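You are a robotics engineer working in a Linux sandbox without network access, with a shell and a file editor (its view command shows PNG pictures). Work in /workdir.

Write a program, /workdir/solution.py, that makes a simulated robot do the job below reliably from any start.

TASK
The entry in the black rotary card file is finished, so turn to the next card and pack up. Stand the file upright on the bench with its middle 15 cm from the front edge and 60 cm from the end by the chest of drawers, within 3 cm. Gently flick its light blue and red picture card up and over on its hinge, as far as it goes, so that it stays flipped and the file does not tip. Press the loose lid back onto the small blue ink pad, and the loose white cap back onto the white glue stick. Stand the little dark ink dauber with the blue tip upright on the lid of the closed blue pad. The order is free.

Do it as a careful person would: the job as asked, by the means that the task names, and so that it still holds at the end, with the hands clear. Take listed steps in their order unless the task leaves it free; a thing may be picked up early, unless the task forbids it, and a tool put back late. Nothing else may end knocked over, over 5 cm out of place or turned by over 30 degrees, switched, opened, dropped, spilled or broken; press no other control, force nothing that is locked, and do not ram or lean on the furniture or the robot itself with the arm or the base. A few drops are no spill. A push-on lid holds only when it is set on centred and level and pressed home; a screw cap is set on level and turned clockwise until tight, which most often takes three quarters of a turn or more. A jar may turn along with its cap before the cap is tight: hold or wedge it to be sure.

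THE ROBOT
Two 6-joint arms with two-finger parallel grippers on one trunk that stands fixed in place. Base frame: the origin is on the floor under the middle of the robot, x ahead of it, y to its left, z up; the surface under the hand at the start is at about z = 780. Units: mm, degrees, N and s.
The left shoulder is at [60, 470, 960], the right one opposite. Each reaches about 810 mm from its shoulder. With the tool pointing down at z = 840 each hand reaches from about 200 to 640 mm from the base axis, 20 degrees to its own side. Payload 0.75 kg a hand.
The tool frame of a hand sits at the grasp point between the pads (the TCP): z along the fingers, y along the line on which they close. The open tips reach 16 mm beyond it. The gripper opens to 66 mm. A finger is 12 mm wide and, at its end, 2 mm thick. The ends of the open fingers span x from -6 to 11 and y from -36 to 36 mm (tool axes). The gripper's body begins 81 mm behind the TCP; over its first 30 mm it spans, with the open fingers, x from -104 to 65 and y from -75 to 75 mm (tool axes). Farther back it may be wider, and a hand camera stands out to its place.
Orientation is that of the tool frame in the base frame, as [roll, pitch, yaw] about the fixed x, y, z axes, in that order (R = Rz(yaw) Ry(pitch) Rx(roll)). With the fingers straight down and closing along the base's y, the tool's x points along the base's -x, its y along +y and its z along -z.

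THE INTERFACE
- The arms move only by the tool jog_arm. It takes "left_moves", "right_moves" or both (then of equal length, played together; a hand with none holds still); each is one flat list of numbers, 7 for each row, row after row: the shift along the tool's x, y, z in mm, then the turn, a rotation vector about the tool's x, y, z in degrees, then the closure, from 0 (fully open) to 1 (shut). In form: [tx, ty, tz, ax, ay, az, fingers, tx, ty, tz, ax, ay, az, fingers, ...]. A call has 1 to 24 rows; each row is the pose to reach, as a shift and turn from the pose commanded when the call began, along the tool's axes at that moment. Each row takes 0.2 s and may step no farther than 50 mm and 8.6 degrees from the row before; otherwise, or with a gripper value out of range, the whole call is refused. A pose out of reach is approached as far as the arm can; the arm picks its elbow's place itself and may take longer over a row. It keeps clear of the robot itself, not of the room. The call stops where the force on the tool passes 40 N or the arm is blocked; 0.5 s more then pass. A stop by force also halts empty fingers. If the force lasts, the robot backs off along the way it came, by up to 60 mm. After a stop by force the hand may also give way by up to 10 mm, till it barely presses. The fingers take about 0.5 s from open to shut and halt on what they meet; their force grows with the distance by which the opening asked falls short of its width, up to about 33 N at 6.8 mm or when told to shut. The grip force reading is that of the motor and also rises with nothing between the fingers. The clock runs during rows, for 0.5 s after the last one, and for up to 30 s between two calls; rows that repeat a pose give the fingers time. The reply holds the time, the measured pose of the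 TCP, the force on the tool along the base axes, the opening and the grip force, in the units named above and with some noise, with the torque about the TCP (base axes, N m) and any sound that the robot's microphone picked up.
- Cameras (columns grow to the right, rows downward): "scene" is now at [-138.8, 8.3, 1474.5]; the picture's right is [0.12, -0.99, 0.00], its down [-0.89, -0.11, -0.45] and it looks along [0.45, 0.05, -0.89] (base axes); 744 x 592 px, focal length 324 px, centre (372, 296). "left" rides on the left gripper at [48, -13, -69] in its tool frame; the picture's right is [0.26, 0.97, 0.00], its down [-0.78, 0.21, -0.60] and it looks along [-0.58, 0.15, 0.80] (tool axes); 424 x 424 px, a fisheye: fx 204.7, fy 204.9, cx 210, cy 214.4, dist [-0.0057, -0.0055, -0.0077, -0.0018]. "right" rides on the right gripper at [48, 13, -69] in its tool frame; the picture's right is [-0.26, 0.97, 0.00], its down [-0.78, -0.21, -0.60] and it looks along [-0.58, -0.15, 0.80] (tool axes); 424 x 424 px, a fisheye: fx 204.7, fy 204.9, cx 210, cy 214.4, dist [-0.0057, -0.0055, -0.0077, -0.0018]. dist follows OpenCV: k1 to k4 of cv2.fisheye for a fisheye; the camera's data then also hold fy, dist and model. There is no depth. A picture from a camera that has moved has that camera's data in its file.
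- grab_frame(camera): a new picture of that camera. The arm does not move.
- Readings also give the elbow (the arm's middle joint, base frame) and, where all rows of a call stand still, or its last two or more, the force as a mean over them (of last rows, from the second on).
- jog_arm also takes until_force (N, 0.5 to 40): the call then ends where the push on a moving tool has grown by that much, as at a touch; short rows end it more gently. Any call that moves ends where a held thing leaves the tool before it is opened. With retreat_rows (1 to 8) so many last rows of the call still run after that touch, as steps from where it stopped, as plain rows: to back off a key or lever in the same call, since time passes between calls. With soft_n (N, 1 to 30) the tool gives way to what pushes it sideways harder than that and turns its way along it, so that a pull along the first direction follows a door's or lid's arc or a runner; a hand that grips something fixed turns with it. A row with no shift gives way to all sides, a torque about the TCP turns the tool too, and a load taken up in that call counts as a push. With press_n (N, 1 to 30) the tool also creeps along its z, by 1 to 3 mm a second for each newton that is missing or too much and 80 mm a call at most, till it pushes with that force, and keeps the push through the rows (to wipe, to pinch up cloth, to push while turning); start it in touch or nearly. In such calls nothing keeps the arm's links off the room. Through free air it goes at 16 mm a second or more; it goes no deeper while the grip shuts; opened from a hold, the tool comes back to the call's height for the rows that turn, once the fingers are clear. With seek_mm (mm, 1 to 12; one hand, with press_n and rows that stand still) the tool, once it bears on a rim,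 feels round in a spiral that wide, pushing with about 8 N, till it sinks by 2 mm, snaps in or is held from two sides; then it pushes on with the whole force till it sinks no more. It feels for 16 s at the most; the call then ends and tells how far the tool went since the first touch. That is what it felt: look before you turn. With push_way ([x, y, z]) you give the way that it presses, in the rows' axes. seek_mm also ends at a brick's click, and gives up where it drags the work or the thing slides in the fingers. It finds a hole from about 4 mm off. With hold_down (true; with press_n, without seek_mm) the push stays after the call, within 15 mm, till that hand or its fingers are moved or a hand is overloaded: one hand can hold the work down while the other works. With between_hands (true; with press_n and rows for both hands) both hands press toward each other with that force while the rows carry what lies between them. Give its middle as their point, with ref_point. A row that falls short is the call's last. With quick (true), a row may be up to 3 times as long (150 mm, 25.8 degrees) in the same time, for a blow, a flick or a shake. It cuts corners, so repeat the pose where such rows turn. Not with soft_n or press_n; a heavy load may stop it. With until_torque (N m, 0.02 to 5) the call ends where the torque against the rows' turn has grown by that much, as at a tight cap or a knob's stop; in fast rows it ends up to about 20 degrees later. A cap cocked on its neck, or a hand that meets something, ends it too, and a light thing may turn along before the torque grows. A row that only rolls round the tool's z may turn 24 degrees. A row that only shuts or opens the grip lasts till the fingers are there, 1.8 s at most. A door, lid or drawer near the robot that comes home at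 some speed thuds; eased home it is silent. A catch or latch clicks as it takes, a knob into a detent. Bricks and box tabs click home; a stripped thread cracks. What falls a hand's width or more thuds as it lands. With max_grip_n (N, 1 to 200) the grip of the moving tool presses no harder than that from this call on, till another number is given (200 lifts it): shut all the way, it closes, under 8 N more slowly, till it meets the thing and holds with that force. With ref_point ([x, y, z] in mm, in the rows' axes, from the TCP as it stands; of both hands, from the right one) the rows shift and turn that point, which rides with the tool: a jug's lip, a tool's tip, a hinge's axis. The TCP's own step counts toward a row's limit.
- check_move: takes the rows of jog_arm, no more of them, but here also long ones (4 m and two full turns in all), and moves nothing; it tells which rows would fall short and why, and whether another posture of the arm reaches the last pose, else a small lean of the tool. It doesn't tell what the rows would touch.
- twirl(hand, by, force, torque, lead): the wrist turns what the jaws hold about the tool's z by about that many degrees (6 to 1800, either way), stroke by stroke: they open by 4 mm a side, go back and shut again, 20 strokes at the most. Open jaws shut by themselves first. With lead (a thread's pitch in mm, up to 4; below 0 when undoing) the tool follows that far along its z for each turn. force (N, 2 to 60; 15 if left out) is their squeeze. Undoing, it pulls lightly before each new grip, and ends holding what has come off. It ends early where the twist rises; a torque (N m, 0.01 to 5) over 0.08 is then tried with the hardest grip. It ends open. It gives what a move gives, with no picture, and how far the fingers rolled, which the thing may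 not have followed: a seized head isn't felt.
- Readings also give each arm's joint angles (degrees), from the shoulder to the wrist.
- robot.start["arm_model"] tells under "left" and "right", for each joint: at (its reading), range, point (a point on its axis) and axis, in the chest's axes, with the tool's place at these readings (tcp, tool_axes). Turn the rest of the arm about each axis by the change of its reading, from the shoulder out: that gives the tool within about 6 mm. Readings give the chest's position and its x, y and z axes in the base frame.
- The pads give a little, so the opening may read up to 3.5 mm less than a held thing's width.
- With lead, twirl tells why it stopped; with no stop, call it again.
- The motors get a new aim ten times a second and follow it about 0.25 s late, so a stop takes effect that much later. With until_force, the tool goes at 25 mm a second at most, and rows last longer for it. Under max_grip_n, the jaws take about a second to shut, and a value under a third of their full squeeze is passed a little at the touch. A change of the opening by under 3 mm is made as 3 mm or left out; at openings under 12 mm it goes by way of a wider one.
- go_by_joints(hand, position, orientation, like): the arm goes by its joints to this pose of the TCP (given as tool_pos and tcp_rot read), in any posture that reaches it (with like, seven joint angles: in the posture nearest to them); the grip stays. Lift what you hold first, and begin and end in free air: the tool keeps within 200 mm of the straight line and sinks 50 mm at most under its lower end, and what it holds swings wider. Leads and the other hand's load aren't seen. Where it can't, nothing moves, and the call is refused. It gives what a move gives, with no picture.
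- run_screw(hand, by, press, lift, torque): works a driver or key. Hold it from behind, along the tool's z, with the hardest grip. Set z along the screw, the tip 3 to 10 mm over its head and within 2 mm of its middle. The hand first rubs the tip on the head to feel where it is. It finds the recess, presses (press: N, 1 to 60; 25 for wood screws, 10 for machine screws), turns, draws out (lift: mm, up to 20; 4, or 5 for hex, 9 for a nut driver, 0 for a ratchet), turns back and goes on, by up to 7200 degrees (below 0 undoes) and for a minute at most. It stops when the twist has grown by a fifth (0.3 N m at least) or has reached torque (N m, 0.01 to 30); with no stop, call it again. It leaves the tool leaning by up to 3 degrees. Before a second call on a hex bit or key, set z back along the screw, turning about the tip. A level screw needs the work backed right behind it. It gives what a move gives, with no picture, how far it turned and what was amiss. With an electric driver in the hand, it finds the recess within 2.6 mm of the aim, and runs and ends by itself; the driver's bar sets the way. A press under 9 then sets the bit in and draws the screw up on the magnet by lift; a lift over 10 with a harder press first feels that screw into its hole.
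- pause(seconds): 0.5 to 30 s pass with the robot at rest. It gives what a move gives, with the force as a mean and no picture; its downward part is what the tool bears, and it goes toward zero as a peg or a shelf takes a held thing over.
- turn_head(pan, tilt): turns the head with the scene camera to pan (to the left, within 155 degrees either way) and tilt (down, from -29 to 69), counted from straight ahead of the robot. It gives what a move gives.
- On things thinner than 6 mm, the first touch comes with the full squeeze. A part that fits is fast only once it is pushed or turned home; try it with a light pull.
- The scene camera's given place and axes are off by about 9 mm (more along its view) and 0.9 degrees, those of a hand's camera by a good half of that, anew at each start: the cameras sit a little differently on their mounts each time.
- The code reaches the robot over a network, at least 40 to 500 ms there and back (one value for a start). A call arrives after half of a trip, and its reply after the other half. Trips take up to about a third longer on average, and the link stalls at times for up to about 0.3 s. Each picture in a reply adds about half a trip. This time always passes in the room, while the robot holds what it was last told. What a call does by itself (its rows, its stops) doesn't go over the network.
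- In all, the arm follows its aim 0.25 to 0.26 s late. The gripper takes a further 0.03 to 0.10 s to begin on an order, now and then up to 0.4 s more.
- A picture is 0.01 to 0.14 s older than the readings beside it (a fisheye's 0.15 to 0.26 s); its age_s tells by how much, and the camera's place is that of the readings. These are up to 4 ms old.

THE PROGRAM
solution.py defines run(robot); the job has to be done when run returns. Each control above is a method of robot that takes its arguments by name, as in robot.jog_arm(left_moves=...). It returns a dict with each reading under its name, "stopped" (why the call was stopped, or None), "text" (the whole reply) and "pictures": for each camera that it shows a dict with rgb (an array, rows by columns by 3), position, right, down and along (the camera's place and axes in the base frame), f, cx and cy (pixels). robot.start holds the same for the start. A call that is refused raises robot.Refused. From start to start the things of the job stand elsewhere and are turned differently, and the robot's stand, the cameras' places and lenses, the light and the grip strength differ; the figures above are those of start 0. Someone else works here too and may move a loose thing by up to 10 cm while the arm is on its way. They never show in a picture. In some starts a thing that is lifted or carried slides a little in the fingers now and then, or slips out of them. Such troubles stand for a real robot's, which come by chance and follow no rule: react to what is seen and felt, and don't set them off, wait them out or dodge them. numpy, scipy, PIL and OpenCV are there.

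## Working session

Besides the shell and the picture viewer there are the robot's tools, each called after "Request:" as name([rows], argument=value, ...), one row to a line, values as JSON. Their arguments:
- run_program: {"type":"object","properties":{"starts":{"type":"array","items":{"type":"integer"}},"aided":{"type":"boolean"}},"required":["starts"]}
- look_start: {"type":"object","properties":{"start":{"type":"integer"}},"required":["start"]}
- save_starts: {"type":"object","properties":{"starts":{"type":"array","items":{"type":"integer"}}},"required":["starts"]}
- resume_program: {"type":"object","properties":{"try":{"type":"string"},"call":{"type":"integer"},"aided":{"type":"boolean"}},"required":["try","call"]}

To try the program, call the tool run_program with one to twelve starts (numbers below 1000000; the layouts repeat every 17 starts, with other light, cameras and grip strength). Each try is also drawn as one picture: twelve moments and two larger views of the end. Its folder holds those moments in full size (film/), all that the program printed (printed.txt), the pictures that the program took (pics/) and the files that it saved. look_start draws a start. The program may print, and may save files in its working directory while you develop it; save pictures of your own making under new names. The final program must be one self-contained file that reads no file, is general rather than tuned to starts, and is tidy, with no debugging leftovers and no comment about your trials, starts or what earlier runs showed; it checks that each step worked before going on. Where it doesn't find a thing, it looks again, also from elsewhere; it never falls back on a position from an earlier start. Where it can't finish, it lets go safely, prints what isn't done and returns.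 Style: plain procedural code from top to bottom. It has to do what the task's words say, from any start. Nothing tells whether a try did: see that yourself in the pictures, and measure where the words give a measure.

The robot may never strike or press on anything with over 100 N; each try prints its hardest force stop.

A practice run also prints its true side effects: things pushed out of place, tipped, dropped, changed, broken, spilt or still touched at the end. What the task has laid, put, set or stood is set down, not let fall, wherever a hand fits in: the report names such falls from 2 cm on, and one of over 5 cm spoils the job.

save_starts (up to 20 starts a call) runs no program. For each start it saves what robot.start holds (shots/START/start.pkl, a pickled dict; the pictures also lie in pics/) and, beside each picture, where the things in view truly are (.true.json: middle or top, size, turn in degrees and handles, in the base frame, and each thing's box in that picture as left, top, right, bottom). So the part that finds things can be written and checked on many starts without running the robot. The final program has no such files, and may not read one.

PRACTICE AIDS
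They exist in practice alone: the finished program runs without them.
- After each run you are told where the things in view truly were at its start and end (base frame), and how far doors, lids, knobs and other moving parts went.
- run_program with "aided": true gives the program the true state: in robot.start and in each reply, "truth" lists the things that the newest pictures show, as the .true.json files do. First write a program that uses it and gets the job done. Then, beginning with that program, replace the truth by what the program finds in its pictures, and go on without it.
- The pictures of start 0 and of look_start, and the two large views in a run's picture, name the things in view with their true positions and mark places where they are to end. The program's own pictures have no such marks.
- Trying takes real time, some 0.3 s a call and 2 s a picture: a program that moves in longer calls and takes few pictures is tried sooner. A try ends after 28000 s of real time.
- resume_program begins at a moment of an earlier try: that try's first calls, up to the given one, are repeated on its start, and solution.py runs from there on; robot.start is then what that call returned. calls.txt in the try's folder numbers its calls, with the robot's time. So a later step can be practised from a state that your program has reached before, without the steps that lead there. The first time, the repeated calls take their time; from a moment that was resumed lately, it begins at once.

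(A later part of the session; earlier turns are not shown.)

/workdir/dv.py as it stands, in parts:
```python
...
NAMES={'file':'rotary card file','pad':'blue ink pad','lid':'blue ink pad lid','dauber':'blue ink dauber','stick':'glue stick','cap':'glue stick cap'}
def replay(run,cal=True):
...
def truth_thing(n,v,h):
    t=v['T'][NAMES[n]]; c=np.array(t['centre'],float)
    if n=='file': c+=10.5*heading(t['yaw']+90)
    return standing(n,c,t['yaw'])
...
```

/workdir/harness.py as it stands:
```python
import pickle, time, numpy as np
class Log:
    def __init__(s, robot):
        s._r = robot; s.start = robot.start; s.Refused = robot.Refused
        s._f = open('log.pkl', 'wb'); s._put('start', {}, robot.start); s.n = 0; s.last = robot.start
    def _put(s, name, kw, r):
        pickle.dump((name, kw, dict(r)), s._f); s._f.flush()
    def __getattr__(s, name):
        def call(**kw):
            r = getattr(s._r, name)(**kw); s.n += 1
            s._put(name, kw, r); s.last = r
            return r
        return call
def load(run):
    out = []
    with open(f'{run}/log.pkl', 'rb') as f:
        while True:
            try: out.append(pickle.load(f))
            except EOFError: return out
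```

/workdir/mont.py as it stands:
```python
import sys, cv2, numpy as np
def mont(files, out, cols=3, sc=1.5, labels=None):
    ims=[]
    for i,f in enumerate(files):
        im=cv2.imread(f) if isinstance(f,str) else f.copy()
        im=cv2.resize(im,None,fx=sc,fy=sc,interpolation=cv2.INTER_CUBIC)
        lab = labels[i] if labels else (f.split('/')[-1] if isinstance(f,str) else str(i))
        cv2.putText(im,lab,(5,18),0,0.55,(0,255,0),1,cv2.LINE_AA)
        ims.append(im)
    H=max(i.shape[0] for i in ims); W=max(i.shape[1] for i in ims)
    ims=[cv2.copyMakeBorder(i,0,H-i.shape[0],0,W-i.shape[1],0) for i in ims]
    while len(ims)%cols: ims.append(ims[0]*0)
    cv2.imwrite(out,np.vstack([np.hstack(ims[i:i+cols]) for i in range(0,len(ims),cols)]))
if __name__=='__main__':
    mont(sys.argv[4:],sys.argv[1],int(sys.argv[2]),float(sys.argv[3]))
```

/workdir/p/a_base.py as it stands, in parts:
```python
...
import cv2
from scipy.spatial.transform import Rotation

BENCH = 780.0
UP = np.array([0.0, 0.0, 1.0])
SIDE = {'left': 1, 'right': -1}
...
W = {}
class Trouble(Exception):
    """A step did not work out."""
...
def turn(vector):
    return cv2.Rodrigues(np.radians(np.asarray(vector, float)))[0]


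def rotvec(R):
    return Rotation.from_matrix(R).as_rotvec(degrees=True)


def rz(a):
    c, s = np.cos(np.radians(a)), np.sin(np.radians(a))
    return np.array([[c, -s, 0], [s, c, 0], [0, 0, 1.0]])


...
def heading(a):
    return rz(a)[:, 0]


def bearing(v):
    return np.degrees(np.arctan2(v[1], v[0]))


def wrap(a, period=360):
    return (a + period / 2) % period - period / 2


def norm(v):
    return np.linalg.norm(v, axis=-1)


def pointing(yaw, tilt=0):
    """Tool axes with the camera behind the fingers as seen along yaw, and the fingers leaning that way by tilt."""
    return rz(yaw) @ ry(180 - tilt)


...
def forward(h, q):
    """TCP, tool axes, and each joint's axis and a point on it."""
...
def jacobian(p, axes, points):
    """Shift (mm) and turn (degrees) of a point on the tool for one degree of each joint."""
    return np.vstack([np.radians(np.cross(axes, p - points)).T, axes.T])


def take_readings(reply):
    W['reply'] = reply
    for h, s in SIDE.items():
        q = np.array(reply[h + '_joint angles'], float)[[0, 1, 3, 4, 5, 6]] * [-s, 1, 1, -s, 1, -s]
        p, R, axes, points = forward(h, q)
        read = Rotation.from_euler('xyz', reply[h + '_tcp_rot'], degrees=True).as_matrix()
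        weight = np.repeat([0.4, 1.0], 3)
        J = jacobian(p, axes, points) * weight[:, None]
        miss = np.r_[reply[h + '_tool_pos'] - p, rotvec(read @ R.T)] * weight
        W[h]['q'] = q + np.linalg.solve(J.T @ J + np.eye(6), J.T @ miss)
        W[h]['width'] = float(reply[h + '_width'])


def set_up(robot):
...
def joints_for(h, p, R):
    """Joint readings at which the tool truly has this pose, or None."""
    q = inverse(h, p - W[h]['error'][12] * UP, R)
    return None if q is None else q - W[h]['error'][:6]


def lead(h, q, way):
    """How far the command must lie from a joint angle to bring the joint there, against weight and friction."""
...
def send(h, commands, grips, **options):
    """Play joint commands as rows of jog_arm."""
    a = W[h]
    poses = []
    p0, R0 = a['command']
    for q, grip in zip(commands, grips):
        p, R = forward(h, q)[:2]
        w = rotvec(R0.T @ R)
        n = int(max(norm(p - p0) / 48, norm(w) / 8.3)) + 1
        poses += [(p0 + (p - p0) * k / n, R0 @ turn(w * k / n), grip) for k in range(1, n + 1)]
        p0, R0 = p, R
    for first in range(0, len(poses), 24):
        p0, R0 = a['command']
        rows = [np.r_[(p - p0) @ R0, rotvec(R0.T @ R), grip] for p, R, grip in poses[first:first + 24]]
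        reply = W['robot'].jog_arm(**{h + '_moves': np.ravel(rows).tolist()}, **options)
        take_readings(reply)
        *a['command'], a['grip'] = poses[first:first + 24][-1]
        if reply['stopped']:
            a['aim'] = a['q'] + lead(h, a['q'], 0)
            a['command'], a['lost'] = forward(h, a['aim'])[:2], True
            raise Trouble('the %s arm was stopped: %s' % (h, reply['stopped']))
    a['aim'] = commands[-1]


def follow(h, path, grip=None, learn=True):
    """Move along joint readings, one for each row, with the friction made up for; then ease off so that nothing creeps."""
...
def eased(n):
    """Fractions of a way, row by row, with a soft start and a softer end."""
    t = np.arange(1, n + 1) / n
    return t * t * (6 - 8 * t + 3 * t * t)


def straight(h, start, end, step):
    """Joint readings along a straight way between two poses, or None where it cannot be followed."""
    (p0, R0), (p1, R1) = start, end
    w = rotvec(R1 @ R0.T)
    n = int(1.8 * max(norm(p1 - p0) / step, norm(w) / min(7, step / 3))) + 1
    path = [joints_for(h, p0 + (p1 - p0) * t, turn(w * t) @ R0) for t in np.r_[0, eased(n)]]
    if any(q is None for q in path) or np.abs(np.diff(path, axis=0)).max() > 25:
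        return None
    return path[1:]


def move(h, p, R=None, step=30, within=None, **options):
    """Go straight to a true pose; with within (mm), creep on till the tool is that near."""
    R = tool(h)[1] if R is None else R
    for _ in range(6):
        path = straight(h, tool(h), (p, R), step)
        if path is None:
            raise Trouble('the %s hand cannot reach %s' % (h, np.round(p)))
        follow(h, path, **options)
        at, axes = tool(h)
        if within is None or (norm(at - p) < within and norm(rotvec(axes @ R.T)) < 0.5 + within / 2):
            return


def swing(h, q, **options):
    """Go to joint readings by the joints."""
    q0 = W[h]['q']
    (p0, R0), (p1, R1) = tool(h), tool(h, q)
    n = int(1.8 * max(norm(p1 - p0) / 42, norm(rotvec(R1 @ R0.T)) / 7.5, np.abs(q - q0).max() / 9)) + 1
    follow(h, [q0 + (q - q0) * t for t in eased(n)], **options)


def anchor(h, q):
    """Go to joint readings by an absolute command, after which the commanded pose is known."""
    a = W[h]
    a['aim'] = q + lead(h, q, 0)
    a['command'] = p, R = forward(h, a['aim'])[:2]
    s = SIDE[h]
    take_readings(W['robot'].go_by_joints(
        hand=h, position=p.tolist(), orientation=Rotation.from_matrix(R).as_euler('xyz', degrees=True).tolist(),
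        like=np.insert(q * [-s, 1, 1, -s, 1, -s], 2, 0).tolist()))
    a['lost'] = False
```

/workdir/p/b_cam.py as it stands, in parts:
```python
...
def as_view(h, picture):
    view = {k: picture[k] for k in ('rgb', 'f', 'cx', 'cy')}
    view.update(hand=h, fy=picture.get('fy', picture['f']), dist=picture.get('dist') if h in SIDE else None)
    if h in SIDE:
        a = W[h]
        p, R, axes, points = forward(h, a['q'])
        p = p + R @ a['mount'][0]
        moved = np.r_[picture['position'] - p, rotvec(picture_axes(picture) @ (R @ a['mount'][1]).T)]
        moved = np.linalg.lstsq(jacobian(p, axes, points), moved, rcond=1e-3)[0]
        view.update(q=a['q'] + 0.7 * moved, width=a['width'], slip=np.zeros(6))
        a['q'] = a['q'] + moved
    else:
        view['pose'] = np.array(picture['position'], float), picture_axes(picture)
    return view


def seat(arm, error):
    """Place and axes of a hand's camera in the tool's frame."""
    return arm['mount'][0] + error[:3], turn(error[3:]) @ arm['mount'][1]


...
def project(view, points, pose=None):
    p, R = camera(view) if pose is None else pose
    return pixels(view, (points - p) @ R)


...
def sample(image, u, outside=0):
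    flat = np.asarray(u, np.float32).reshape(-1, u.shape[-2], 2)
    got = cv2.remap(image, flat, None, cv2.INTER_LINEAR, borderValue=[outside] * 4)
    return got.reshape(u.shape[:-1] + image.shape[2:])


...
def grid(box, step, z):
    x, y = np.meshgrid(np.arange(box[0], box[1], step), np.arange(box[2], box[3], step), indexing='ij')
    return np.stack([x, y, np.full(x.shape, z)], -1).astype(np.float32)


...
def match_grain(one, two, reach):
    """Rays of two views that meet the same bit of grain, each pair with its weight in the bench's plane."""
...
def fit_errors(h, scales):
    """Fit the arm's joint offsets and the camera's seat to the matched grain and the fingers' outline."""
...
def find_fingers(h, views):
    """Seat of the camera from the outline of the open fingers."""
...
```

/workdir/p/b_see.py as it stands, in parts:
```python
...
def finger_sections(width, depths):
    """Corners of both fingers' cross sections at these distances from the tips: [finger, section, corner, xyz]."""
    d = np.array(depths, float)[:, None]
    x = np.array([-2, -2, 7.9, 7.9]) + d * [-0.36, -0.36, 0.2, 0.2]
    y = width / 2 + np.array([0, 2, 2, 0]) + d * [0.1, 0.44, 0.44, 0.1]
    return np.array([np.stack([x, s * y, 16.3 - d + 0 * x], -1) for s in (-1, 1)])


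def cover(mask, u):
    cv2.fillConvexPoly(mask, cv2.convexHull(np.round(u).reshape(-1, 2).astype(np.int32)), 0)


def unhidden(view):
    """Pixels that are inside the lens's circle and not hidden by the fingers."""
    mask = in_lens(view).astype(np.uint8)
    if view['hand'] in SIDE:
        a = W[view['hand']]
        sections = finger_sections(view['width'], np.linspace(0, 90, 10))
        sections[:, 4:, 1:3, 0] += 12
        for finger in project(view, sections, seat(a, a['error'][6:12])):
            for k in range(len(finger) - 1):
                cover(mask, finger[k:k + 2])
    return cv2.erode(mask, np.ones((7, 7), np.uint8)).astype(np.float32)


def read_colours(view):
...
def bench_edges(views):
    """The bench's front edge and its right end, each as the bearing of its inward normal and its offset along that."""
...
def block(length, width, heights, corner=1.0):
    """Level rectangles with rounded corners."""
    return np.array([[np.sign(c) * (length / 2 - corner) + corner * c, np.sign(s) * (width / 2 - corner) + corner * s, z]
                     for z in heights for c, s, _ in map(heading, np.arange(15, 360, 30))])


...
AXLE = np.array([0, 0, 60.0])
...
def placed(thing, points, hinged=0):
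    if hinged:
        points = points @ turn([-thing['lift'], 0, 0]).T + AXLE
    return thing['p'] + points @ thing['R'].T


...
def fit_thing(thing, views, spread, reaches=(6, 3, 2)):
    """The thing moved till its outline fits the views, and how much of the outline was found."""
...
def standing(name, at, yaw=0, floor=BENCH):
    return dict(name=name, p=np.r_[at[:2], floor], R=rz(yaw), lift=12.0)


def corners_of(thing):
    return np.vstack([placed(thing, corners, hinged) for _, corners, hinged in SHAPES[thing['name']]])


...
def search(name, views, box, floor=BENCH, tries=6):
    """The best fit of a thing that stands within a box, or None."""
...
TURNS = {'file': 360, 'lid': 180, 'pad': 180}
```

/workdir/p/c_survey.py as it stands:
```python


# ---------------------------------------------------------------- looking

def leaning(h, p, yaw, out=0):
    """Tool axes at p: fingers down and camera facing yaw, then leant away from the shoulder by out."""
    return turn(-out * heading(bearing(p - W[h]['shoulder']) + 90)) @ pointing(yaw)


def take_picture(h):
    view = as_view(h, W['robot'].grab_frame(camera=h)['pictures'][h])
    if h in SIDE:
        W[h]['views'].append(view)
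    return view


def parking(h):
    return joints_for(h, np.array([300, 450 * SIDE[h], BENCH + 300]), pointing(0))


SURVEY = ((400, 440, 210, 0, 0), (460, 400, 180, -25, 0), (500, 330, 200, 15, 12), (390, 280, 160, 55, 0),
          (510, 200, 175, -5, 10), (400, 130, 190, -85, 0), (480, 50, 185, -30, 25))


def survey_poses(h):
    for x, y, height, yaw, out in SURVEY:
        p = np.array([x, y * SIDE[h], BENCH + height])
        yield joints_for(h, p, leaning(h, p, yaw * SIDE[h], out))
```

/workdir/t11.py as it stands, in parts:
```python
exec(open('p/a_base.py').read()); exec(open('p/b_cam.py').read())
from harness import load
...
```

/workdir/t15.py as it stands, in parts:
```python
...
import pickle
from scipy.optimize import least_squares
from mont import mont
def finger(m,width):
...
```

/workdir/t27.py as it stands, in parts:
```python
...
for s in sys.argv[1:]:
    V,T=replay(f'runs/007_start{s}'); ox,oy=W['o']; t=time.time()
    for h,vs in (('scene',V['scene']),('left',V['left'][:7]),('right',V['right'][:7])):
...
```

```bash
cd /workdir; python - <<'E'
s=open('p/a_base.py').read()
s=s.replace('''            a['aim'] = a['q'] + lead(h, a['q'], 0)
            a['command'], a['lost'] = forward(h, a['aim'])[:2], True
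''','''            a['command'] = forward(h, a['q'])[:2]
''').replace("    a['aim'] = commands[-1]\n","")
a=s.index("def straight("); b=s.index("def move(")
s=s[:a]+'''def straight(h, start, end, step, bulge=0):
    """Joint readings along a straight or evenly bowed way between two poses, or None where it cannot be followed."""
    (p0, R0), (p1, R1) = start, end
    least = wrap(bearing(R1[:, 1]) - bearing(R0[:, 1]))
    for spin in (least, least - 360 * np.sign(least))[:1 + (abs(least) > 45)]:
        w = rotvec(rz(-spin) @ R1 @ R0.T)
        n = int(1.8 * max((norm(p1 - p0) + 2 * norm(bulge * np.ones(3))) / step, (abs(spin) + norm(w)) / min(7, step / 3))) + 1
        path = [joints_for(h, p0 + (p1 - p0) * t + 4 * t * (1 - t) * bulge, rz(spin * t) @ turn(w * t) @ R0) for t in np.r_[0, eased(n)]]
        if all(q is not None for q in path) and np.abs(np.diff(path, axis=0)).max() < 25:
            return path[1:]
    return None


def swing(h, q0, q1):
    """Joint readings along the way on which each joint turns evenly."""
    (p0, R0), (p1, R1) = tool(h, q0), tool(h, q1)
    n = int(1.8 * max(norm(p1 - p0) / 42, norm(rotvec(R1 @ R0.T)) / 7.5, np.abs(q1 - q0).max() / 9)) + 1
    return [q0 + (q1 - q0) * t for t in eased(n)]


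'''+s[b:s.index("def swing(h, q, **options)")]+s[s.index("def anchor("):]
s=s.replace('''    a['aim'] = q + lead(h, q, 0)
    a['command'] = p, R = forward(h, a['aim'])[:2]''','''    a['command'] = p, R = forward(h, q + lead(h, q, 0))[:2]''').replace("    a['lost'] = False\n","")
s=s.replace("W[h]['width'] = float(reply[h + '_width'])","W[h]['width'] = float(reply[h + '_width'])")
open('p/a_base.py','w').write(s)
E
cat > p/c_plan.py <<'E'


# ---------------------------------------------------------------- keeping clear

BODY = np.vstack([grid([-104, 66, -75, 76], 18.75, -81).reshape(-1, 3)]
                 + [block(170, 150, [-111, -160], 1) - [20, 0, 0], block(40, 60, [-60], 12) + [55, 0, 0]])

# upright boxes with round corners: half sizes without the corner, the corner's radius, and the height
SOLIDS = {'file': (42, 42, 15, 86), 'stick': (0, 0, 16, 106), 'cap': (0, 0, 16, 34), 'dauber': (0, 0, 8, 25),
          'pad': (22, 15.5, 1, 13), 'lid': (22, 15.5, 1, 11)}


def in_room(pose, held):
    """A thing that is given in the tool's frame, in the room's."""
    return dict(held, p=pose[0] + pose[1] @ held['p'], R=pose[1] @ held['R'])


def in_hand(pose, thing):
    return dict(thing, p=(thing['p'] - pose[0]) @ pose[1], R=pose[1].T @ thing['R'])


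def tool_for(thing, held):
    """Pose of the tool that brings what it holds to the pose of thing."""
    R = thing['R'] @ held['R'].T
    return thing['p'] - R @ held['p'], R


def solid_points(thing):
    x, y, radius, height = SOLIDS[thing['name']]
    outline = block(2 * (x + radius), 2 * (y + radius), [0, height], radius)
    return placed(thing, np.vstack([outline + (np.roll(outline, 1, 0) - outline) * t for t in (0, 0.25, 0.5, 0.75)]))


def hand_points(width, held=None):
    fingers = finger_sections(width, [0, 6, 12, 20, 30, 42, 55, 70, 85]).reshape(-1, 3)
    return np.vstack([BODY, fingers] + ([solid_points(held)] if held else []))


def clearance(pose, points, ignore=()):
    """How far points of the hand (its body first) stay from the things, and its body from the bench."""
    points = pose[0] + points @ pose[1].T
    least = points[:len(BODY), 2].min() - BENCH
    for name, thing in W['things'].items():
        if name not in ignore:
            x, y, radius, height = SOLIDS[name]
            d = (points - thing['p']) @ thing['R']
            side = np.maximum(np.abs(d[:, :2]) - [x, y], 0)
            side, top = np.hypot(side[:, 0], side[:, 1]) - radius, d[:, 2] - height
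            least = min(least, (np.hypot(np.maximum(side, 0), np.maximum(top, 0)) + np.minimum(np.maximum(side, top), 0)).min())
    return least


def strain(h, pose):
    """How awkward a pose is: friction reads as force where the arm is stretched, and the wrist has its limits."""
    p, R = pose
    reach = norm(p - W[h]['links'][2] * R[:, 2] - W[h]['shoulder'])
    q = joints_for(h, p, R) if reach < 584 else None
    if q is None:
        return np.inf
    over = np.array([reach - 510, 34 - q[4], q[4] - 108, abs(q[5]) - 145, abs(q[3])]) / [35, 8, 8, 12, 70]
    return (np.maximum(over, 0) ** 2).sum()


def raised(pose, height):
    return pose[0] + height * UP, pose[1]


def route(h, start, end, points, ignore=(), step=40):
    """Legs of joint readings between two poses on which the hand and its load stay clear, as low as can be; or None."""
    def lowest(pose):
        return (pose[0] + points @ pose[1].T)[:, 2].min() - BENCH

    margin = min(20, *(clearance(pose, points, ignore) - 2 for pose in (start, end)))
    floor = min(20, lowest(start) - 3, lowest(end) - 3)

    def clear(path):
        return path is not None and all(clearance(pose, points, ignore) > margin and lowest(pose) > floor
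                                        for pose in (tool(h, q) for q in path))

    def above(pose, height):
        inward = -heading(bearing(pose[0] - W[h]['shoulder']))
        for back in (0, 0.3, 0.6, 1):
            top = pose[0] + height * (UP + back * inward), pose[1]
            if height == 0 or (np.isfinite(strain(h, top)) and clear(straight(h, pose, top, step))):
                return top
        return None

    across = heading(bearing(end[0] - start[0]) + 90)
    for height in (0, 25, 50, 80, 115, 150, 190):
        rise = [max(0, height - lowest(pose)) for pose in (start, end)]
        a, b = above(start, rise[0]), above(end, rise[1])
        if a is None or b is None or (height and not any(rise)):
            continue
        q0, q1 = joints_for(h, *a) if rise[0] or start is not W[h].get('here') else W[h]['q'], joints_for(h, *b)
        for bow in (0, 50, -50, 100, -100, None):
            path = straight(h, a, b, step, bow * across) if bow is not None else q0 is not None and q1 is not None and swing(h, q0, q1) or None
            if clear(path):
                legs = [rise[0] and straight(h, start, a, step), path, rise[1] and straight(h, b, end, step)]
                return [leg for leg in legs if leg]
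    return None


def travel(h, pose, grip=None, ignore=(), step=40):
    """Take the hand to a pose by a clear way."""
    a = W[h]
    a['here'] = tool(h)
    width = max(a['width'], 0 if grip is None else 66 * (1 - grip))
    legs = route(h, a['here'], pose, hand_points(width, a['held']), (*ignore, a['held'] and a['held']['name']), step)
    if legs is None:
        raise Trouble('no clear way for the %s hand to %s' % (h, np.round(pose[0])))
    for leg in legs:
        follow(h, leg, grip)


def parking(h):
    return np.array([300, 450 * SIDE[h], BENCH + 300]), pointing(0)


def use(h):
    """Get the other hand out of the way."""
    other = 'left' if h == 'right' else 'right'
    if norm(tool(other)[0] - parking(other)[0]) > 40:
        travel(other, parking(other))
E
cat > p/d_survey.py <<'E'


# ---------------------------------------------------------------- getting to know the hands, the bench and the things

SURVEY = ((400, 440, 210, 0, 0), (460, 400, 180, -25, 0), (500, 330, 200, 15, 12), (390, 280, 160, 55, 0),
          (510, 200, 175, -5, 10), (400, 130, 190, -85, 0), (480, 50, 185, -30, 25))

LEAST_RATE = {'file': 0.3, 'stick': 0.5, 'cap': 0.6, 'pad': 0.56, 'lid': 0.56, 'dauber': 0.5}


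def leaning(h, p, yaw, out=0):
    """Tool axes at p: fingers down and camera facing yaw, then leant away from the shoulder by out."""
    return turn(-out * heading(bearing(p - W[h]['shoulder']) + 90)) @ pointing(yaw)


def take_picture(h):
    return as_view(h, W['robot'].grab_frame(camera=h)['pictures'][h])


def survey(h):
    """Pictures of the hand's side of the bench, from well above all that stands on it."""
    views = []
    for x, y, height, yaw, out in SURVEY:
        p = np.array([x, y * SIDE[h], BENCH + height])
        follow(h, swing(h, W[h]['q'], joints_for(h, p, leaning(h, p, yaw * SIDE[h], out))), 0)
        views.append(take_picture(h))
    return views


def calibrate(h, views):
    a = W[h]
    if find_fingers(h, views):
        a['error'][6:12] = a['tips'][0]
    for reach, back, scales in ((12, 1, [30, 15, 8, 4, 3, 2]), (8, 3, [8, 4, 3, 2]), (3, 4, [3, 2, 2])):
        pairs = [(one, two) for i, one in enumerate(views) for two in views[max(0, i - back):i]]
        a['matches'] = [match for match in (match_grain(*pair, reach) for pair in pairs) if match]
        fit_errors(h, scales)


def find(name, views, box, floor=BENCH):
    thing = search(name, views, box, floor)
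    return thing if thing and thing['rate'] > LEAST_RATE[name] else None


def around(p, reach):
    return [p[0] - reach, p[0] + reach, p[1] - reach, p[1] + reach]


def tie_frames(found, scene):
    """Turn each arm's base and correct the head's camera, so that all three see the things in the same places."""
    p0, R0 = scene['pose']

    def place(source, thing, x):
        at = thing['p'] + SOLIDS[thing['name']][3] * 0.6 * UP
        if source in SIDE:
            return W[source]['shoulder'] + rz(x[source == 'right']) @ (at - W[source]['shoulder']) if False else \
                W[source]['shoulder'] + rz(x[int(source == 'right')]) @ (at - W[source]['shoulder'])
        way, eye = turn(x[5:]) @ (at - p0), p0 + x[2:5]
        return eye + way * (at[2] - eye[2]) / way[2]

    def misses(x):
        out = [x / [1.5, 1.5, 9, 9, 12, 0.9, 0.9, 0.9] / 3]
        for name in SHAPES:
            at = [place(source, things[name], x) for source, things in found.items() if things.get(name)]
            out += [(a - b)[:2] / 6 for i, a in enumerate(at) for b in at[:i]]
        return np.concatenate(out)

    x = least_squares(misses, least_squares(misses, np.zeros(8), loss='soft_l1').x, loss='cauchy').x
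    scene['pose'] = p0 + x[2:5], turn(x[5:]) @ R0
    for h, angle in zip(SIDE, x):
        W[h]['error'][0] += angle


def measure_bench(views):
    """The bare strip of the bench, and the place for the file."""
    (_, front_way, front), (_, end_way, end) = bench_edges(views)
    ways = np.array([heading(front_way)[:2], heading(end_way)[:2]])
    corner = np.linalg.solve(ways, [front, end])
    W['free'] = [corner[0] + 25, corner[0] + 400, corner[1] + 30, corner[1] + 1100]
    W['goal'] = np.r_[np.linalg.solve(ways, [front + 150, end + 600]), BENCH]


def get_to_know():
    for h in SIDE:
        anchor(h, joints_for(h, *parking(h)))
    take_readings(W['robot'].turn_head(pan=0, tilt=54))
    scene = take_picture('scene')
    measure_bench([scene])
    views, found = {}, {}
    for h in ('right', 'left'):
        use(h)
        views[h] = survey(h)
        calibrate(h, views[h])
        found[h] = {name: find(name, views[h], np.add(W['free'], [0, 40, 0, 0])) for name in SHAPES}
    found['scene'] = {name: find(name, [scene], around(thing['p'], 60)) for name in ('file', 'stick', 'cap', 'dauber')
                      if (thing := found['left'][name] or found['right'][name])}
    tie_frames(found, scene)
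    measure_bench([scene])
    for name in SHAPES:
        if thing := find(name, views['left'] + views['right'], np.add(W['free'], [0, 40, 0, 0])):
            W['things'][name] = thing
    return found
E
python - <<'E'
s=open('/workdir/p/d_survey.py').read()
s=s.replace("""W[source]['shoulder'] + rz(x[source == 'right']) @ (at - W[source]['shoulder']) if False else \\
                ""","")
open('/workdir/p/d_survey.py','w').write(s)
s=open('/workdir/p/a_base.py').read()
s=s.replace("from scipy.spatial","from scipy.optimize import least_squares\nfrom scipy.spatial")
open('/workdir/p/a_base.py','w').write(s)
E
rm p/c_survey.py
cat > t29.py <<'E'
exec(open('dv.py').read())
for s in sys.argv[1:]:
    V,T=replay(f'runs/007_start{s}',False); ox,oy=W['o']; t=time.time(); scene=V['scene'][0]
    measure_bench([scene]); g0=W['goal'][:2]-[380+ox,50+oy]
    views, found = {}, {}
    for h in ('right', 'left'):
        views[h] = V[h][:7]
        calibrate(h, views[h])
        found[h] = {name: find(name, views[h], np.add(W['free'], [0, 40, 0, 0])) for name in SHAPES}
    found['scene'] = {name: find(name, [scene], around(thing['p'], 60)) for name in ('file', 'stick', 'cap', 'dauber')
                      if (thing := found['left'][name] or found['right'][name])}
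    tie_frames(found, scene)
    measure_bench([scene])
    out=''
    for name in SHAPES:
        thing=find(name, views['left'] + views['right'], np.add(W['free'], [0, 40, 0, 0]))
        out+=f" {name} "+(f"{thing['rate']:.2f} {np.round((thing['p']-truth_thing(name,V['left'][6],'')['p'])[:2]).astype(int)}" if thing else '---')
    print(s,g0.round().astype(int),(W['goal'][:2]-[380+ox,50+oy]).round().astype(int),[sum(bool(x) for x in f.values()) for f in found.values()],out,round(time.time()-t))
E
python t29.py 17 18 19 20 21 22 >a.txt & python t29.py 23 24 25 26 27 28 > b.txt; wait; cat a.txt b.txt
```

```text
17 [ 11  12] [-3 -2] [4, 5, 4]  lid 0.88 [-3  2] pad 0.78 [-2  3] cap 0.99 [-1 -1] stick 0.89 [-1 -1] dauber 0.68 [-4  2] file 0.55 [-1  0] 35
18 [ 18   8] [ 2  2] [3, 5, 4]  lid 0.71 [ 5 -2] pad 0.86 [ 6 -3] cap 1.00 [-1 -5] stick 0.74 [-2 -6] dauber 0.79 [ 7 -5] file 0.53 [ 0 -5] 27
19 [ 20 -21] [ 3  6] [3, 6, 4]  lid 0.89 [ 5  0] pad 0.80 [ 5 -1] cap 0.98 [ 3  0] stick 0.74 [ 2  0] dauber 0.84 [ 5  0] file 0.51 [ 2  3] 34
20 [-11  18] [-3 -2] [3, 5, 4]  lid 0.88 [-2  0] pad 0.70 [-1 -1] cap 0.97 [-3  0] stick 0.79 [-3 -1] dauber 0.76 [-2  0] file 0.49 [-1  0] 32
21 [-4  8] [ 8 -9] [3, 6, 4]  lid 0.84 [11 -8] pad 0.93 [12 -9] cap 0.98 [ 5 -8] stick 0.89 [  5 -10] dauber 0.94 [13 -9] file 0.57 [  8 -11] 31
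22 [ 13   6] [ 5  2] [3, 5, 3]  lid 0.88 [ 0  0] pad 0.75 [ 0  1] cap 0.98 [ 4 -1] stick 0.88 [ 4 -1] dauber 0.94 [-2  0] file 0.53 [ 4 -1] 34
23 [ 13   3] [-3  2] [4, 5, 3]  lid 0.90 [-3  1] pad 0.80 [-3  1] cap 0.98 [-3  0] stick 0.87 [-2  0] dauber 0.84 [-4  1] file 0.69 [-3  0] 39
24 [-8  6] [ 0  0] [3, 6, 4]  lid 0.86 [ 0  3] pad 0.83 [ 1  4] cap 1.00 [ 2  3] stick 0.96 [ 3  3] dauber 0.84 [-1  3] file 0.55 [ 1  5] 33
25 [  3  16] [-1  2] [4, 5, 4]  lid 0.86 [ 0  0] pad 0.78 [ 0  0] cap 0.93 [-1  0] stick 0.75 [-1  1] dauber 0.86 [ 0 -1] file 0.51 [ 0  0] 33
26 [-7  2] [ 0 -2] [3, 6, 4]  lid 0.83 [ 3 -1] pad 0.76 [ 3 -2] cap 0.92 [ 0 -1] stick 0.80 [ 0 -1] dauber 0.98 [ 3 -2] file 0.45 [ 2 -2] 30
27 [  6  34] [-6  2] [3, 5, 4]  lid 0.89 [-4 -1] pad 0.83 [-4 -2] cap 0.98 [-7 -1] stick 0.82 [-8 -2] dauber 0.85 [-3  0] file 0.51 [-5 -2] 30
28 [ 13   4] [ 2 -4] [3, 5, 4]  lid 0.83 [ 4 -2] pad 0.84 [ 6 -2] cap 0.98 [ 3 -4] stick 0.73 [ 1 -5] dauber 0.96 [ 5 -2] file 0.40 [ 4 -5] 28
```

```bash
cd /workdir; python - <<'E'
s=open('p/b_see.py').read()
s=s.replace('''                cover(mask, finger[k:k + 2])
''','''                cover(mask, finger[k:k + 2])
        if view.get('held'):
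            cover(mask, project(view, corners_of(view['held']), seat(a, a['error'][6:12])))
''').replace('''not hidden by the fingers."""''','''not hidden by the fingers or what they hold."""''')
open('p/b_see.py','w').write(s)
s=open('p/b_cam.py').read()
s=s.replace("""        a['q'] = a['q'] + moved
""","""        a['q'], a['view'] = a['q'] + moved, view
""")
open('p/b_cam.py','w').write(s)
E
cat > p/e_hand.py <<'E'


# ---------------------------------------------------------------- looking at a thing from near

def viewpoint(h, thing, pose):
    """A pose near the given one from which the hand's camera sees the thing large and whole."""
    a = W[h]
    points, corners = hand_points(a['width'] if a['held'] else 66, a['held']), corners_of(thing)
    view = dict(a['view'], held=a['held'], width=a['width'] if a['held'] else 66)
    clear, (at, axes) = unhidden(view), seat(a, a['error'][6:12])
    across = heading(bearing(pose[1][:, 1]))
    rated = []
    for up in (25, 40, 60, 85):
        for ahead in (-50, -25, 0, 20, 40, 60, 85):
            for side in (0, -30, 30):
                p = pose[0] + up * UP + ahead * np.cross(across, UP) + side * across
                eye = p + pose[1] @ at
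                d = eye - corners.mean(0)
                seen = sample(clear, project(view, corners, (eye, pose[1] @ axes))).mean()
                rated.append((seen ** 3 * (d[2] / norm(d)) / (norm(d) + 0.4 * norm(p - pose[0])), p))
    for _, p in sorted(rated, key=lambda r: -r[0]):
        if np.isfinite(strain(h, (p, pose[1]))) and clearance((p, pose[1]), points, [a['held'] and a['held']['name']]) > 14:
            return p, pose[1]
    raise Trouble('no place to look at the %s from' % thing['name'])


def glance(h):
    """A picture from where the hand is; what it holds is measured in it and then masked."""
    a = W[h]
    view = take_picture(h)
    if a['held']:
        pose = tool(h, view['q'])
        thing = fit_thing(in_room(pose, a['held']), [view], [3, 3, 3, 5, 5, 5, 3], (16, 10, 5, 3, 2))
        a['held'] = view['held'] = in_hand(pose, thing)
        view['clear'] = unhidden(view)
    return view


def look(h, name, pose):
    """Measure a thing from near the pose at which the hand is to work on it. True if it is where it was taken to be."""
    known = W['things'][name]
    travel(h, viewpoint(h, known, pose), None if W[h]['held'] else 0)
    view = glance(h)
    floor = known.get('floor', BENCH)
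    thing = find(name, [view], around(known['p'], 55 if name == 'file' else 15), floor) or find(name, [view], around(known['p'], 150), floor)
    if thing is None:
        raise Trouble('the %s is not where it was' % name)
    thing = fit_thing(thing, [view], [2, 2, 1.2, 0.01, 0.01, 2, 2], (3, 2))
    if name != 'file':
        period = TURNS.get(name, 1e-6)
        thing['R'] = rz(bearing(known['R'][:, 0]) + wrap(bearing(thing['R'][:, 0]) - bearing(known['R'][:, 0]), period))
    W['things'][name] = dict(thing, floor=floor)
    return norm(thing['p'] - known['p']) < 12 and norm(rotvec(thing['R'] @ known['R'].T)) < 10


# ---------------------------------------------------------------- gripping, pressing and letting go

TIP = np.array([3, 0, 16.3])
STIFFNESS = np.array([1200, 2250, 3500, 170, 650, 170.0])


def closure(width):
    return float(np.clip(1 - width / 66, 0, 1))


def with_tips(at, R):
    return at - R @ TIP, R


def set_fingers(h, grip, **options):
    """Open or shut the fingers while the arm holds still."""
    a = W[h]
    take_readings(W['robot'].jog_arm(**{h + '_moves': [0, 0, 0, 0, 0, 0, grip] * 4}, **options))
    a['grip'] = grip


def take(h, name, pose, width, force, slack=9):
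    """Go down round a thing of this width and grip it."""
    a = W[h]
    travel(h, raised(pose, 22), closure(width + 2 * slack), [name])
    move(h, *raised(pose, 10), step=15, within=1.2)
    move(h, *pose, step=8, within=1.2)
    set_fingers(h, 1, max_grip_n=force)
    if abs(a['width'] - width + 1.5) > 4.5:
        raise Trouble('the fingers did not close on the %s (%.1f mm)' % (name, a['width']))
    held = in_hand(tool(h), W['things'][name])
    a['held'] = held


def let_go(h, slack=7, height=35):
    a = W[h]
    if a['held']:
        W['things'][a['held']['name']] = in_room(tool(h), a['held'])
    a['held'] = None
    set_fingers(h, closure(a['width'] + 2 * slack))
    move(h, *raised(tool(h), height), step=20)


def press(h, pose, at, forces):
    """Push straight down on a point with growing force, holding the tool on the pose's plumb line."""
    a = W[h]
    trim = np.zeros(6)
    for force in forces:
        q = joints_for(h, np.r_[pose[0][:2], tool(h)[0][2]], pose[1])
        _, _, axes, points = forward(h, q + a['error'][:6])
        down = -np.degrees(jacobian(at, axes, points)[2])
        way = np.linalg.solve(jacobian(at, axes, points), [0, 0, -1, 0, 0, 0])
        trim += 0.5 * (q - a['q'])
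        send(h, [q + trim + lead(h, q, np.clip(way / 0.02, -1, 1)) + force * down / STIFFNESS] * 2, [a['grip']] * 2)
        if W['reply'].get('sound') or norm(np.array(W['reply'][h + '_force'])) > 35:
            break


# ---------------------------------------------------------------- the card file

def knob_grip(file, side, flip, tilt, along=False):
    """Pose of the tool with the fingers round one of the file's knobs."""
    yaw = bearing(file['R'][:, 0]) + 180 * flip + 90 * along
    R = pointing(yaw, tilt)
    if along:
        return with_tips(placed(file, AXLE + [side * 45, 0, 0]) - 8.5 * R[:, 2], R)
    return with_tips(placed(file, AXLE + [side * 51.5, 0, 0]) + 6 * R[:, 2], R)


def flick_pose(file, flip, slope, radius, lift, width=66):
    """Pose of the tool with its lower fingertip at a radius and angle from the axle, pointing at the file from the front."""
    along, back = file['R'][:, 0] * (-1) ** flip, file['R'][:, 1]
    z = np.cos(np.radians(slope)) * back - np.sin(np.radians(slope)) * UP
    R = np.column_stack([along, np.cross(z, along), z])
    tip = TIP + [0, -np.sign(R[2, 1]) * (width / 2 + 1), 0]
    return placed(dict(file, lift=lift), np.array([0, -radius, 0.0]), 1) - R @ tip, R


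def pose_cost(h, pose, points, ignore, wanted=25):
    cost = strain(h, pose)
    if np.isfinite(cost):
        room = clearance(pose, points, ignore)
        cost += (max(0, wanted - room) / 8) ** 2 if room > 4 else np.inf
    return cost


def plan_flick(file):
    points = hand_points(66)
    return min((sum(pose_cost(h, flick_pose(file, flip, slope, radius, lift), points, ['file'])
                    for radius, lift in ((70, 10), (45, 80), (45, 140))) / 2 + ((slope - 36) / 8) ** 2, h, flip, slope)
               for h in SIDE for flip in (0, 1) for slope in (28, 36, 44))


def file_at_goal(yaw):
    return standing('file', W['goal'] + 7 * heading(yaw + 90), yaw)


def plan_file(along):
    file, points, plans = W['things']['file'], hand_points(60), []
    ends = [(plan_flick(file_at_goal(yaw))[0], yaw) for yaw in range(0, 360, 15)]
    for h in SIDE:
        for grip in ((side, flip, tilt, along) for side in (-1, 1) for flip in (0, 1) for tilt in (0, -15, 15, -30, 30)):
            pose = knob_grip(file, *grip)
            cost = pose_cost(h, pose, points, ['file']) + (grip[2] / 25) ** 2
            for flick, yaw in ends if np.isfinite(cost) else ():
                end = knob_grip(file_at_goal(yaw), *grip)
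                spin = wrap(yaw - bearing(file['R'][:, 0]))
                total = cost + flick + (spin / 150) ** 2
                if np.isfinite(total):
                    plans.append((total + pose_cost(h, end, hand_points(60, in_hand(pose, file)), ['file']), h, grip, yaw))
    for cost, h, grip, yaw in sorted(plans):
        start, end = knob_grip(file, *grip), knob_grip(file_at_goal(yaw), *grip)
        if np.isfinite(cost) and route(h, raised(start, 12), raised(end, 12), hand_points(40, in_hand(start, file)), ['file']):
            return cost, h, grip, yaw
    raise Trouble('no way to carry the file')


def move_file(along):
    for _ in range(3):
        cost, h, grip, yaw = plan_file(along)
        use(h)
        if look(h, 'file', knob_grip(W['things']['file'], *grip)):
            break
    take(h, 'file', knob_grip(W['things']['file'], *grip), 23 if along else 41, 200, 6 if along else 9)
    end = tool_for(file_at_goal(yaw), W[h]['held'])
    move(h, *raised(tool(h), 14), step=8, learn=False)
    take_picture(h), take_picture('scene')
    travel(h, raised(end, 14), step=20)
    take_picture(h), take_picture('scene')
    move(h, *raised(end, 5), step=8, within=2)
    move(h, *end, step=5, learn=False)
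    let_go(h)
    return h
E
cat > devrun.py <<'E'
import glob, os, pickle, sys, time, traceback
sys.path.insert(0,'/workdir')
for f in sorted(glob.glob('/workdir/p/*.py')): exec(compile(open(f).read(),f,'exec'))
from harness import Log
np.set_printoptions(precision=1, suppress=True, linewidth=200)
START=int(os.getcwd().split('start')[-1].split('_')[0]) if 'start' in os.getcwd() else 0
_dbg=None
def note(*a):
    global _dbg
    if _dbg is None: _dbg=open('dbg.txt','w')
    print('%3d %5.1f'%(W['robot'].n,W['reply']['clock']),*a,file=_dbg,flush=True)
def short(x):
    if isinstance(x,dict) and 'p' in x: return f"<{x['name']} {x['p']} r{rotvec(x['R'])} L{x['lift']:.1f} s{x.get('share',0):.2f}>"
    if isinstance(x,dict): return '{..}'
    if isinstance(x,(tuple,list)): return '('+' '.join(short(y) for y in x)+')'
    if isinstance(x,np.ndarray) and x.shape==(3,3): return 'R'
    if isinstance(x,float): return '%.2f'%x
    return str(x)
def trace(name,after=None):
    f=globals()[name]
    def g(*a,**k):
        r=f(*a,**k); note(name,short(a),'->',short(r),after(*a) if after else ''); return r
    globals()[name]=g
def snap(tag=''):
    with open('state.pkl','ab') as f:
        pickle.dump((W['robot'].n,tag,{k:W[k] for k in ('things','free','goal') if k in W},{h:{k:v for k,v in W[h].items() if k not in('views','matches','view')} for h in SIDE}),f)
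def truth(name):
    for t in W['robot'].last.get('truth',[]):
        if t['name']==name: return t
_tp=take_picture
def take_picture(h):
    v=_tp(h); snap(h); return v
E
cat > solution.py <<'E'
exec(open('/workdir/devrun.py').read())
trace('plan_file'); trace('look',lambda h,n,p:short(W['things'][n])); trace('take',lambda h,*a:W[h]['width']); trace('let_go')
def flick():
    for _ in range(3):
        cost,h,flip,slope=plan_flick(W['things']['file']); note('flick',cost,h,flip,slope)
        use(h)
        if look(h,'file',flick_pose(W['things']['file'],flip,slope,60,30)): break
    file=W['things']['file']
    travel(h,flick_pose(file,flip,slope,68,file['lift']),0,['file'])
    move(h,*flick_pose(file,flip,slope,58,file['lift']-2),step=8,within=1)
    v=take_picture(h); file=W['things']['file']=fit_thing(file,[v],[1,1,1,.01,.01,1,1.5],(8,4,2)); note(short(file))
    L=file['lift']-2.3
    for r in (53,49,45.5):
        move(h,*flick_pose(file,flip,slope,r,L),step=4,within=0.7); take_picture(h); note(r,tool(h)[0]-flick_pose(file,flip,slope,r,L)[0])
    for L1 in (25,50,80,110,140):
        n=int((L1-L)/4)+1
        follow(h,[joints_for(h,*flick_pose(file,flip,slope,44,l)) for l in np.linspace(L,L1,n+1)[1:]]); L=L1; take_picture(h)
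    move(h,*raised(tool(h),50)); take_picture(h); take_picture('scene')
def run(robot):
    set_up(Log(robot))
    try:
        get_to_know(); note(*[short(t) for t in W['things'].values()],W['goal'])
        move_file(START%2==1)
        flick()
    except Exception:
        note(traceback.format_exc(),W['reply']['text'][-400:]); print('FAILED')
E
cat > t30.py <<'E'
exec(open('dv.py').read())
for s in range(17,29):
    V,T=replay(f'runs/007_start{s}'); ox,oy=W['o']; W['goal']=np.array([380+ox,50+oy,BENCH])
    for n in NAMES: W['things'][n]=truth_thing(n,V['left'][6],'')
    t=time.time()
    for along in (False,True):
        try: print(s,plan_file(along),round(time.time()-t,1),end=' ')
        except Trouble as e: print(s,e,end=' ')
    print()
E
python t30.py 2>&1 | sed 's/np.float64//g' | tail -20
```

```text
17 ((2.052469933576455), 'left', (1, 0, -15, False), 150) 0.3 17 ((2.696864660894387), 'right', (-1, 1, 30, True), 150) 0.4 
18 ((3.743383716606769), 'left', (-1, 0, 15, False), 300) 0.2 18 ((1.9398931510880082), 'left', (-1, 0, 15, True), 300) 0.5 
19 ((4.74332714755558), 'right', (1, 0, -30, False), 255) 0.6 19 ((3.425864490465698), 'right', (1, 1, -15, True), 285) 1.0 
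20 ((3.2721738921419568), 'left', (-1, 1, -15, False), 285) 0.5 20 ((4.724104831932056), 'left', (-1, 0, -30, True), 300) 0.7 
21 ((3.776630946068405), 'right', (1, 0, -30, False), 270) 0.6 21 ((3.253436651885527), 'left', (1, 0, 30, True), 135) 0.9 
22 no way to carry the file 22 ((2.603897878926549), 'right', (1, 1, 30, True), 165) 0.4 
23 ((3.4979164620530074), 'right', (-1, 1, -15, False), 15) 0.3 23 ((3.2547875010954), 'right', (1, 1, -30, True), 285) 0.7 
24 ((0.9839538615736784), 'left', (-1, 0, 0, False), 300) 0.2 24 ((1.0670287201324093), 'left', (-1, 0, 0, True), 300) 0.4 
25 ((1.5479648989212744), 'left', (1, 1, 15, False), 135) 0.4 25 ((3.3504411654369584), 'right', (-1, 1, 30, True), 135) 0.7 
26 ((1.141535170291924), 'left', (-1, 0, 15, False), 315) 0.2 26 ((1.2648196759075852), 'left', (-1, 0, -15, True), 315) 0.4 
27 ((1.4735107981627367), 'left', (-1, 0, 15, False), 285) 0.2 27 ((3.454507156842288), 'left', (-1, 0, -15, True), 285) 0.4 
28 ((6.069705467249101), 'right', (-1, 1, -30, False), 15) 0.1 28 ((3.21891565497049), 'right', (-1, 0, 30, True), 0) 0.4 
```

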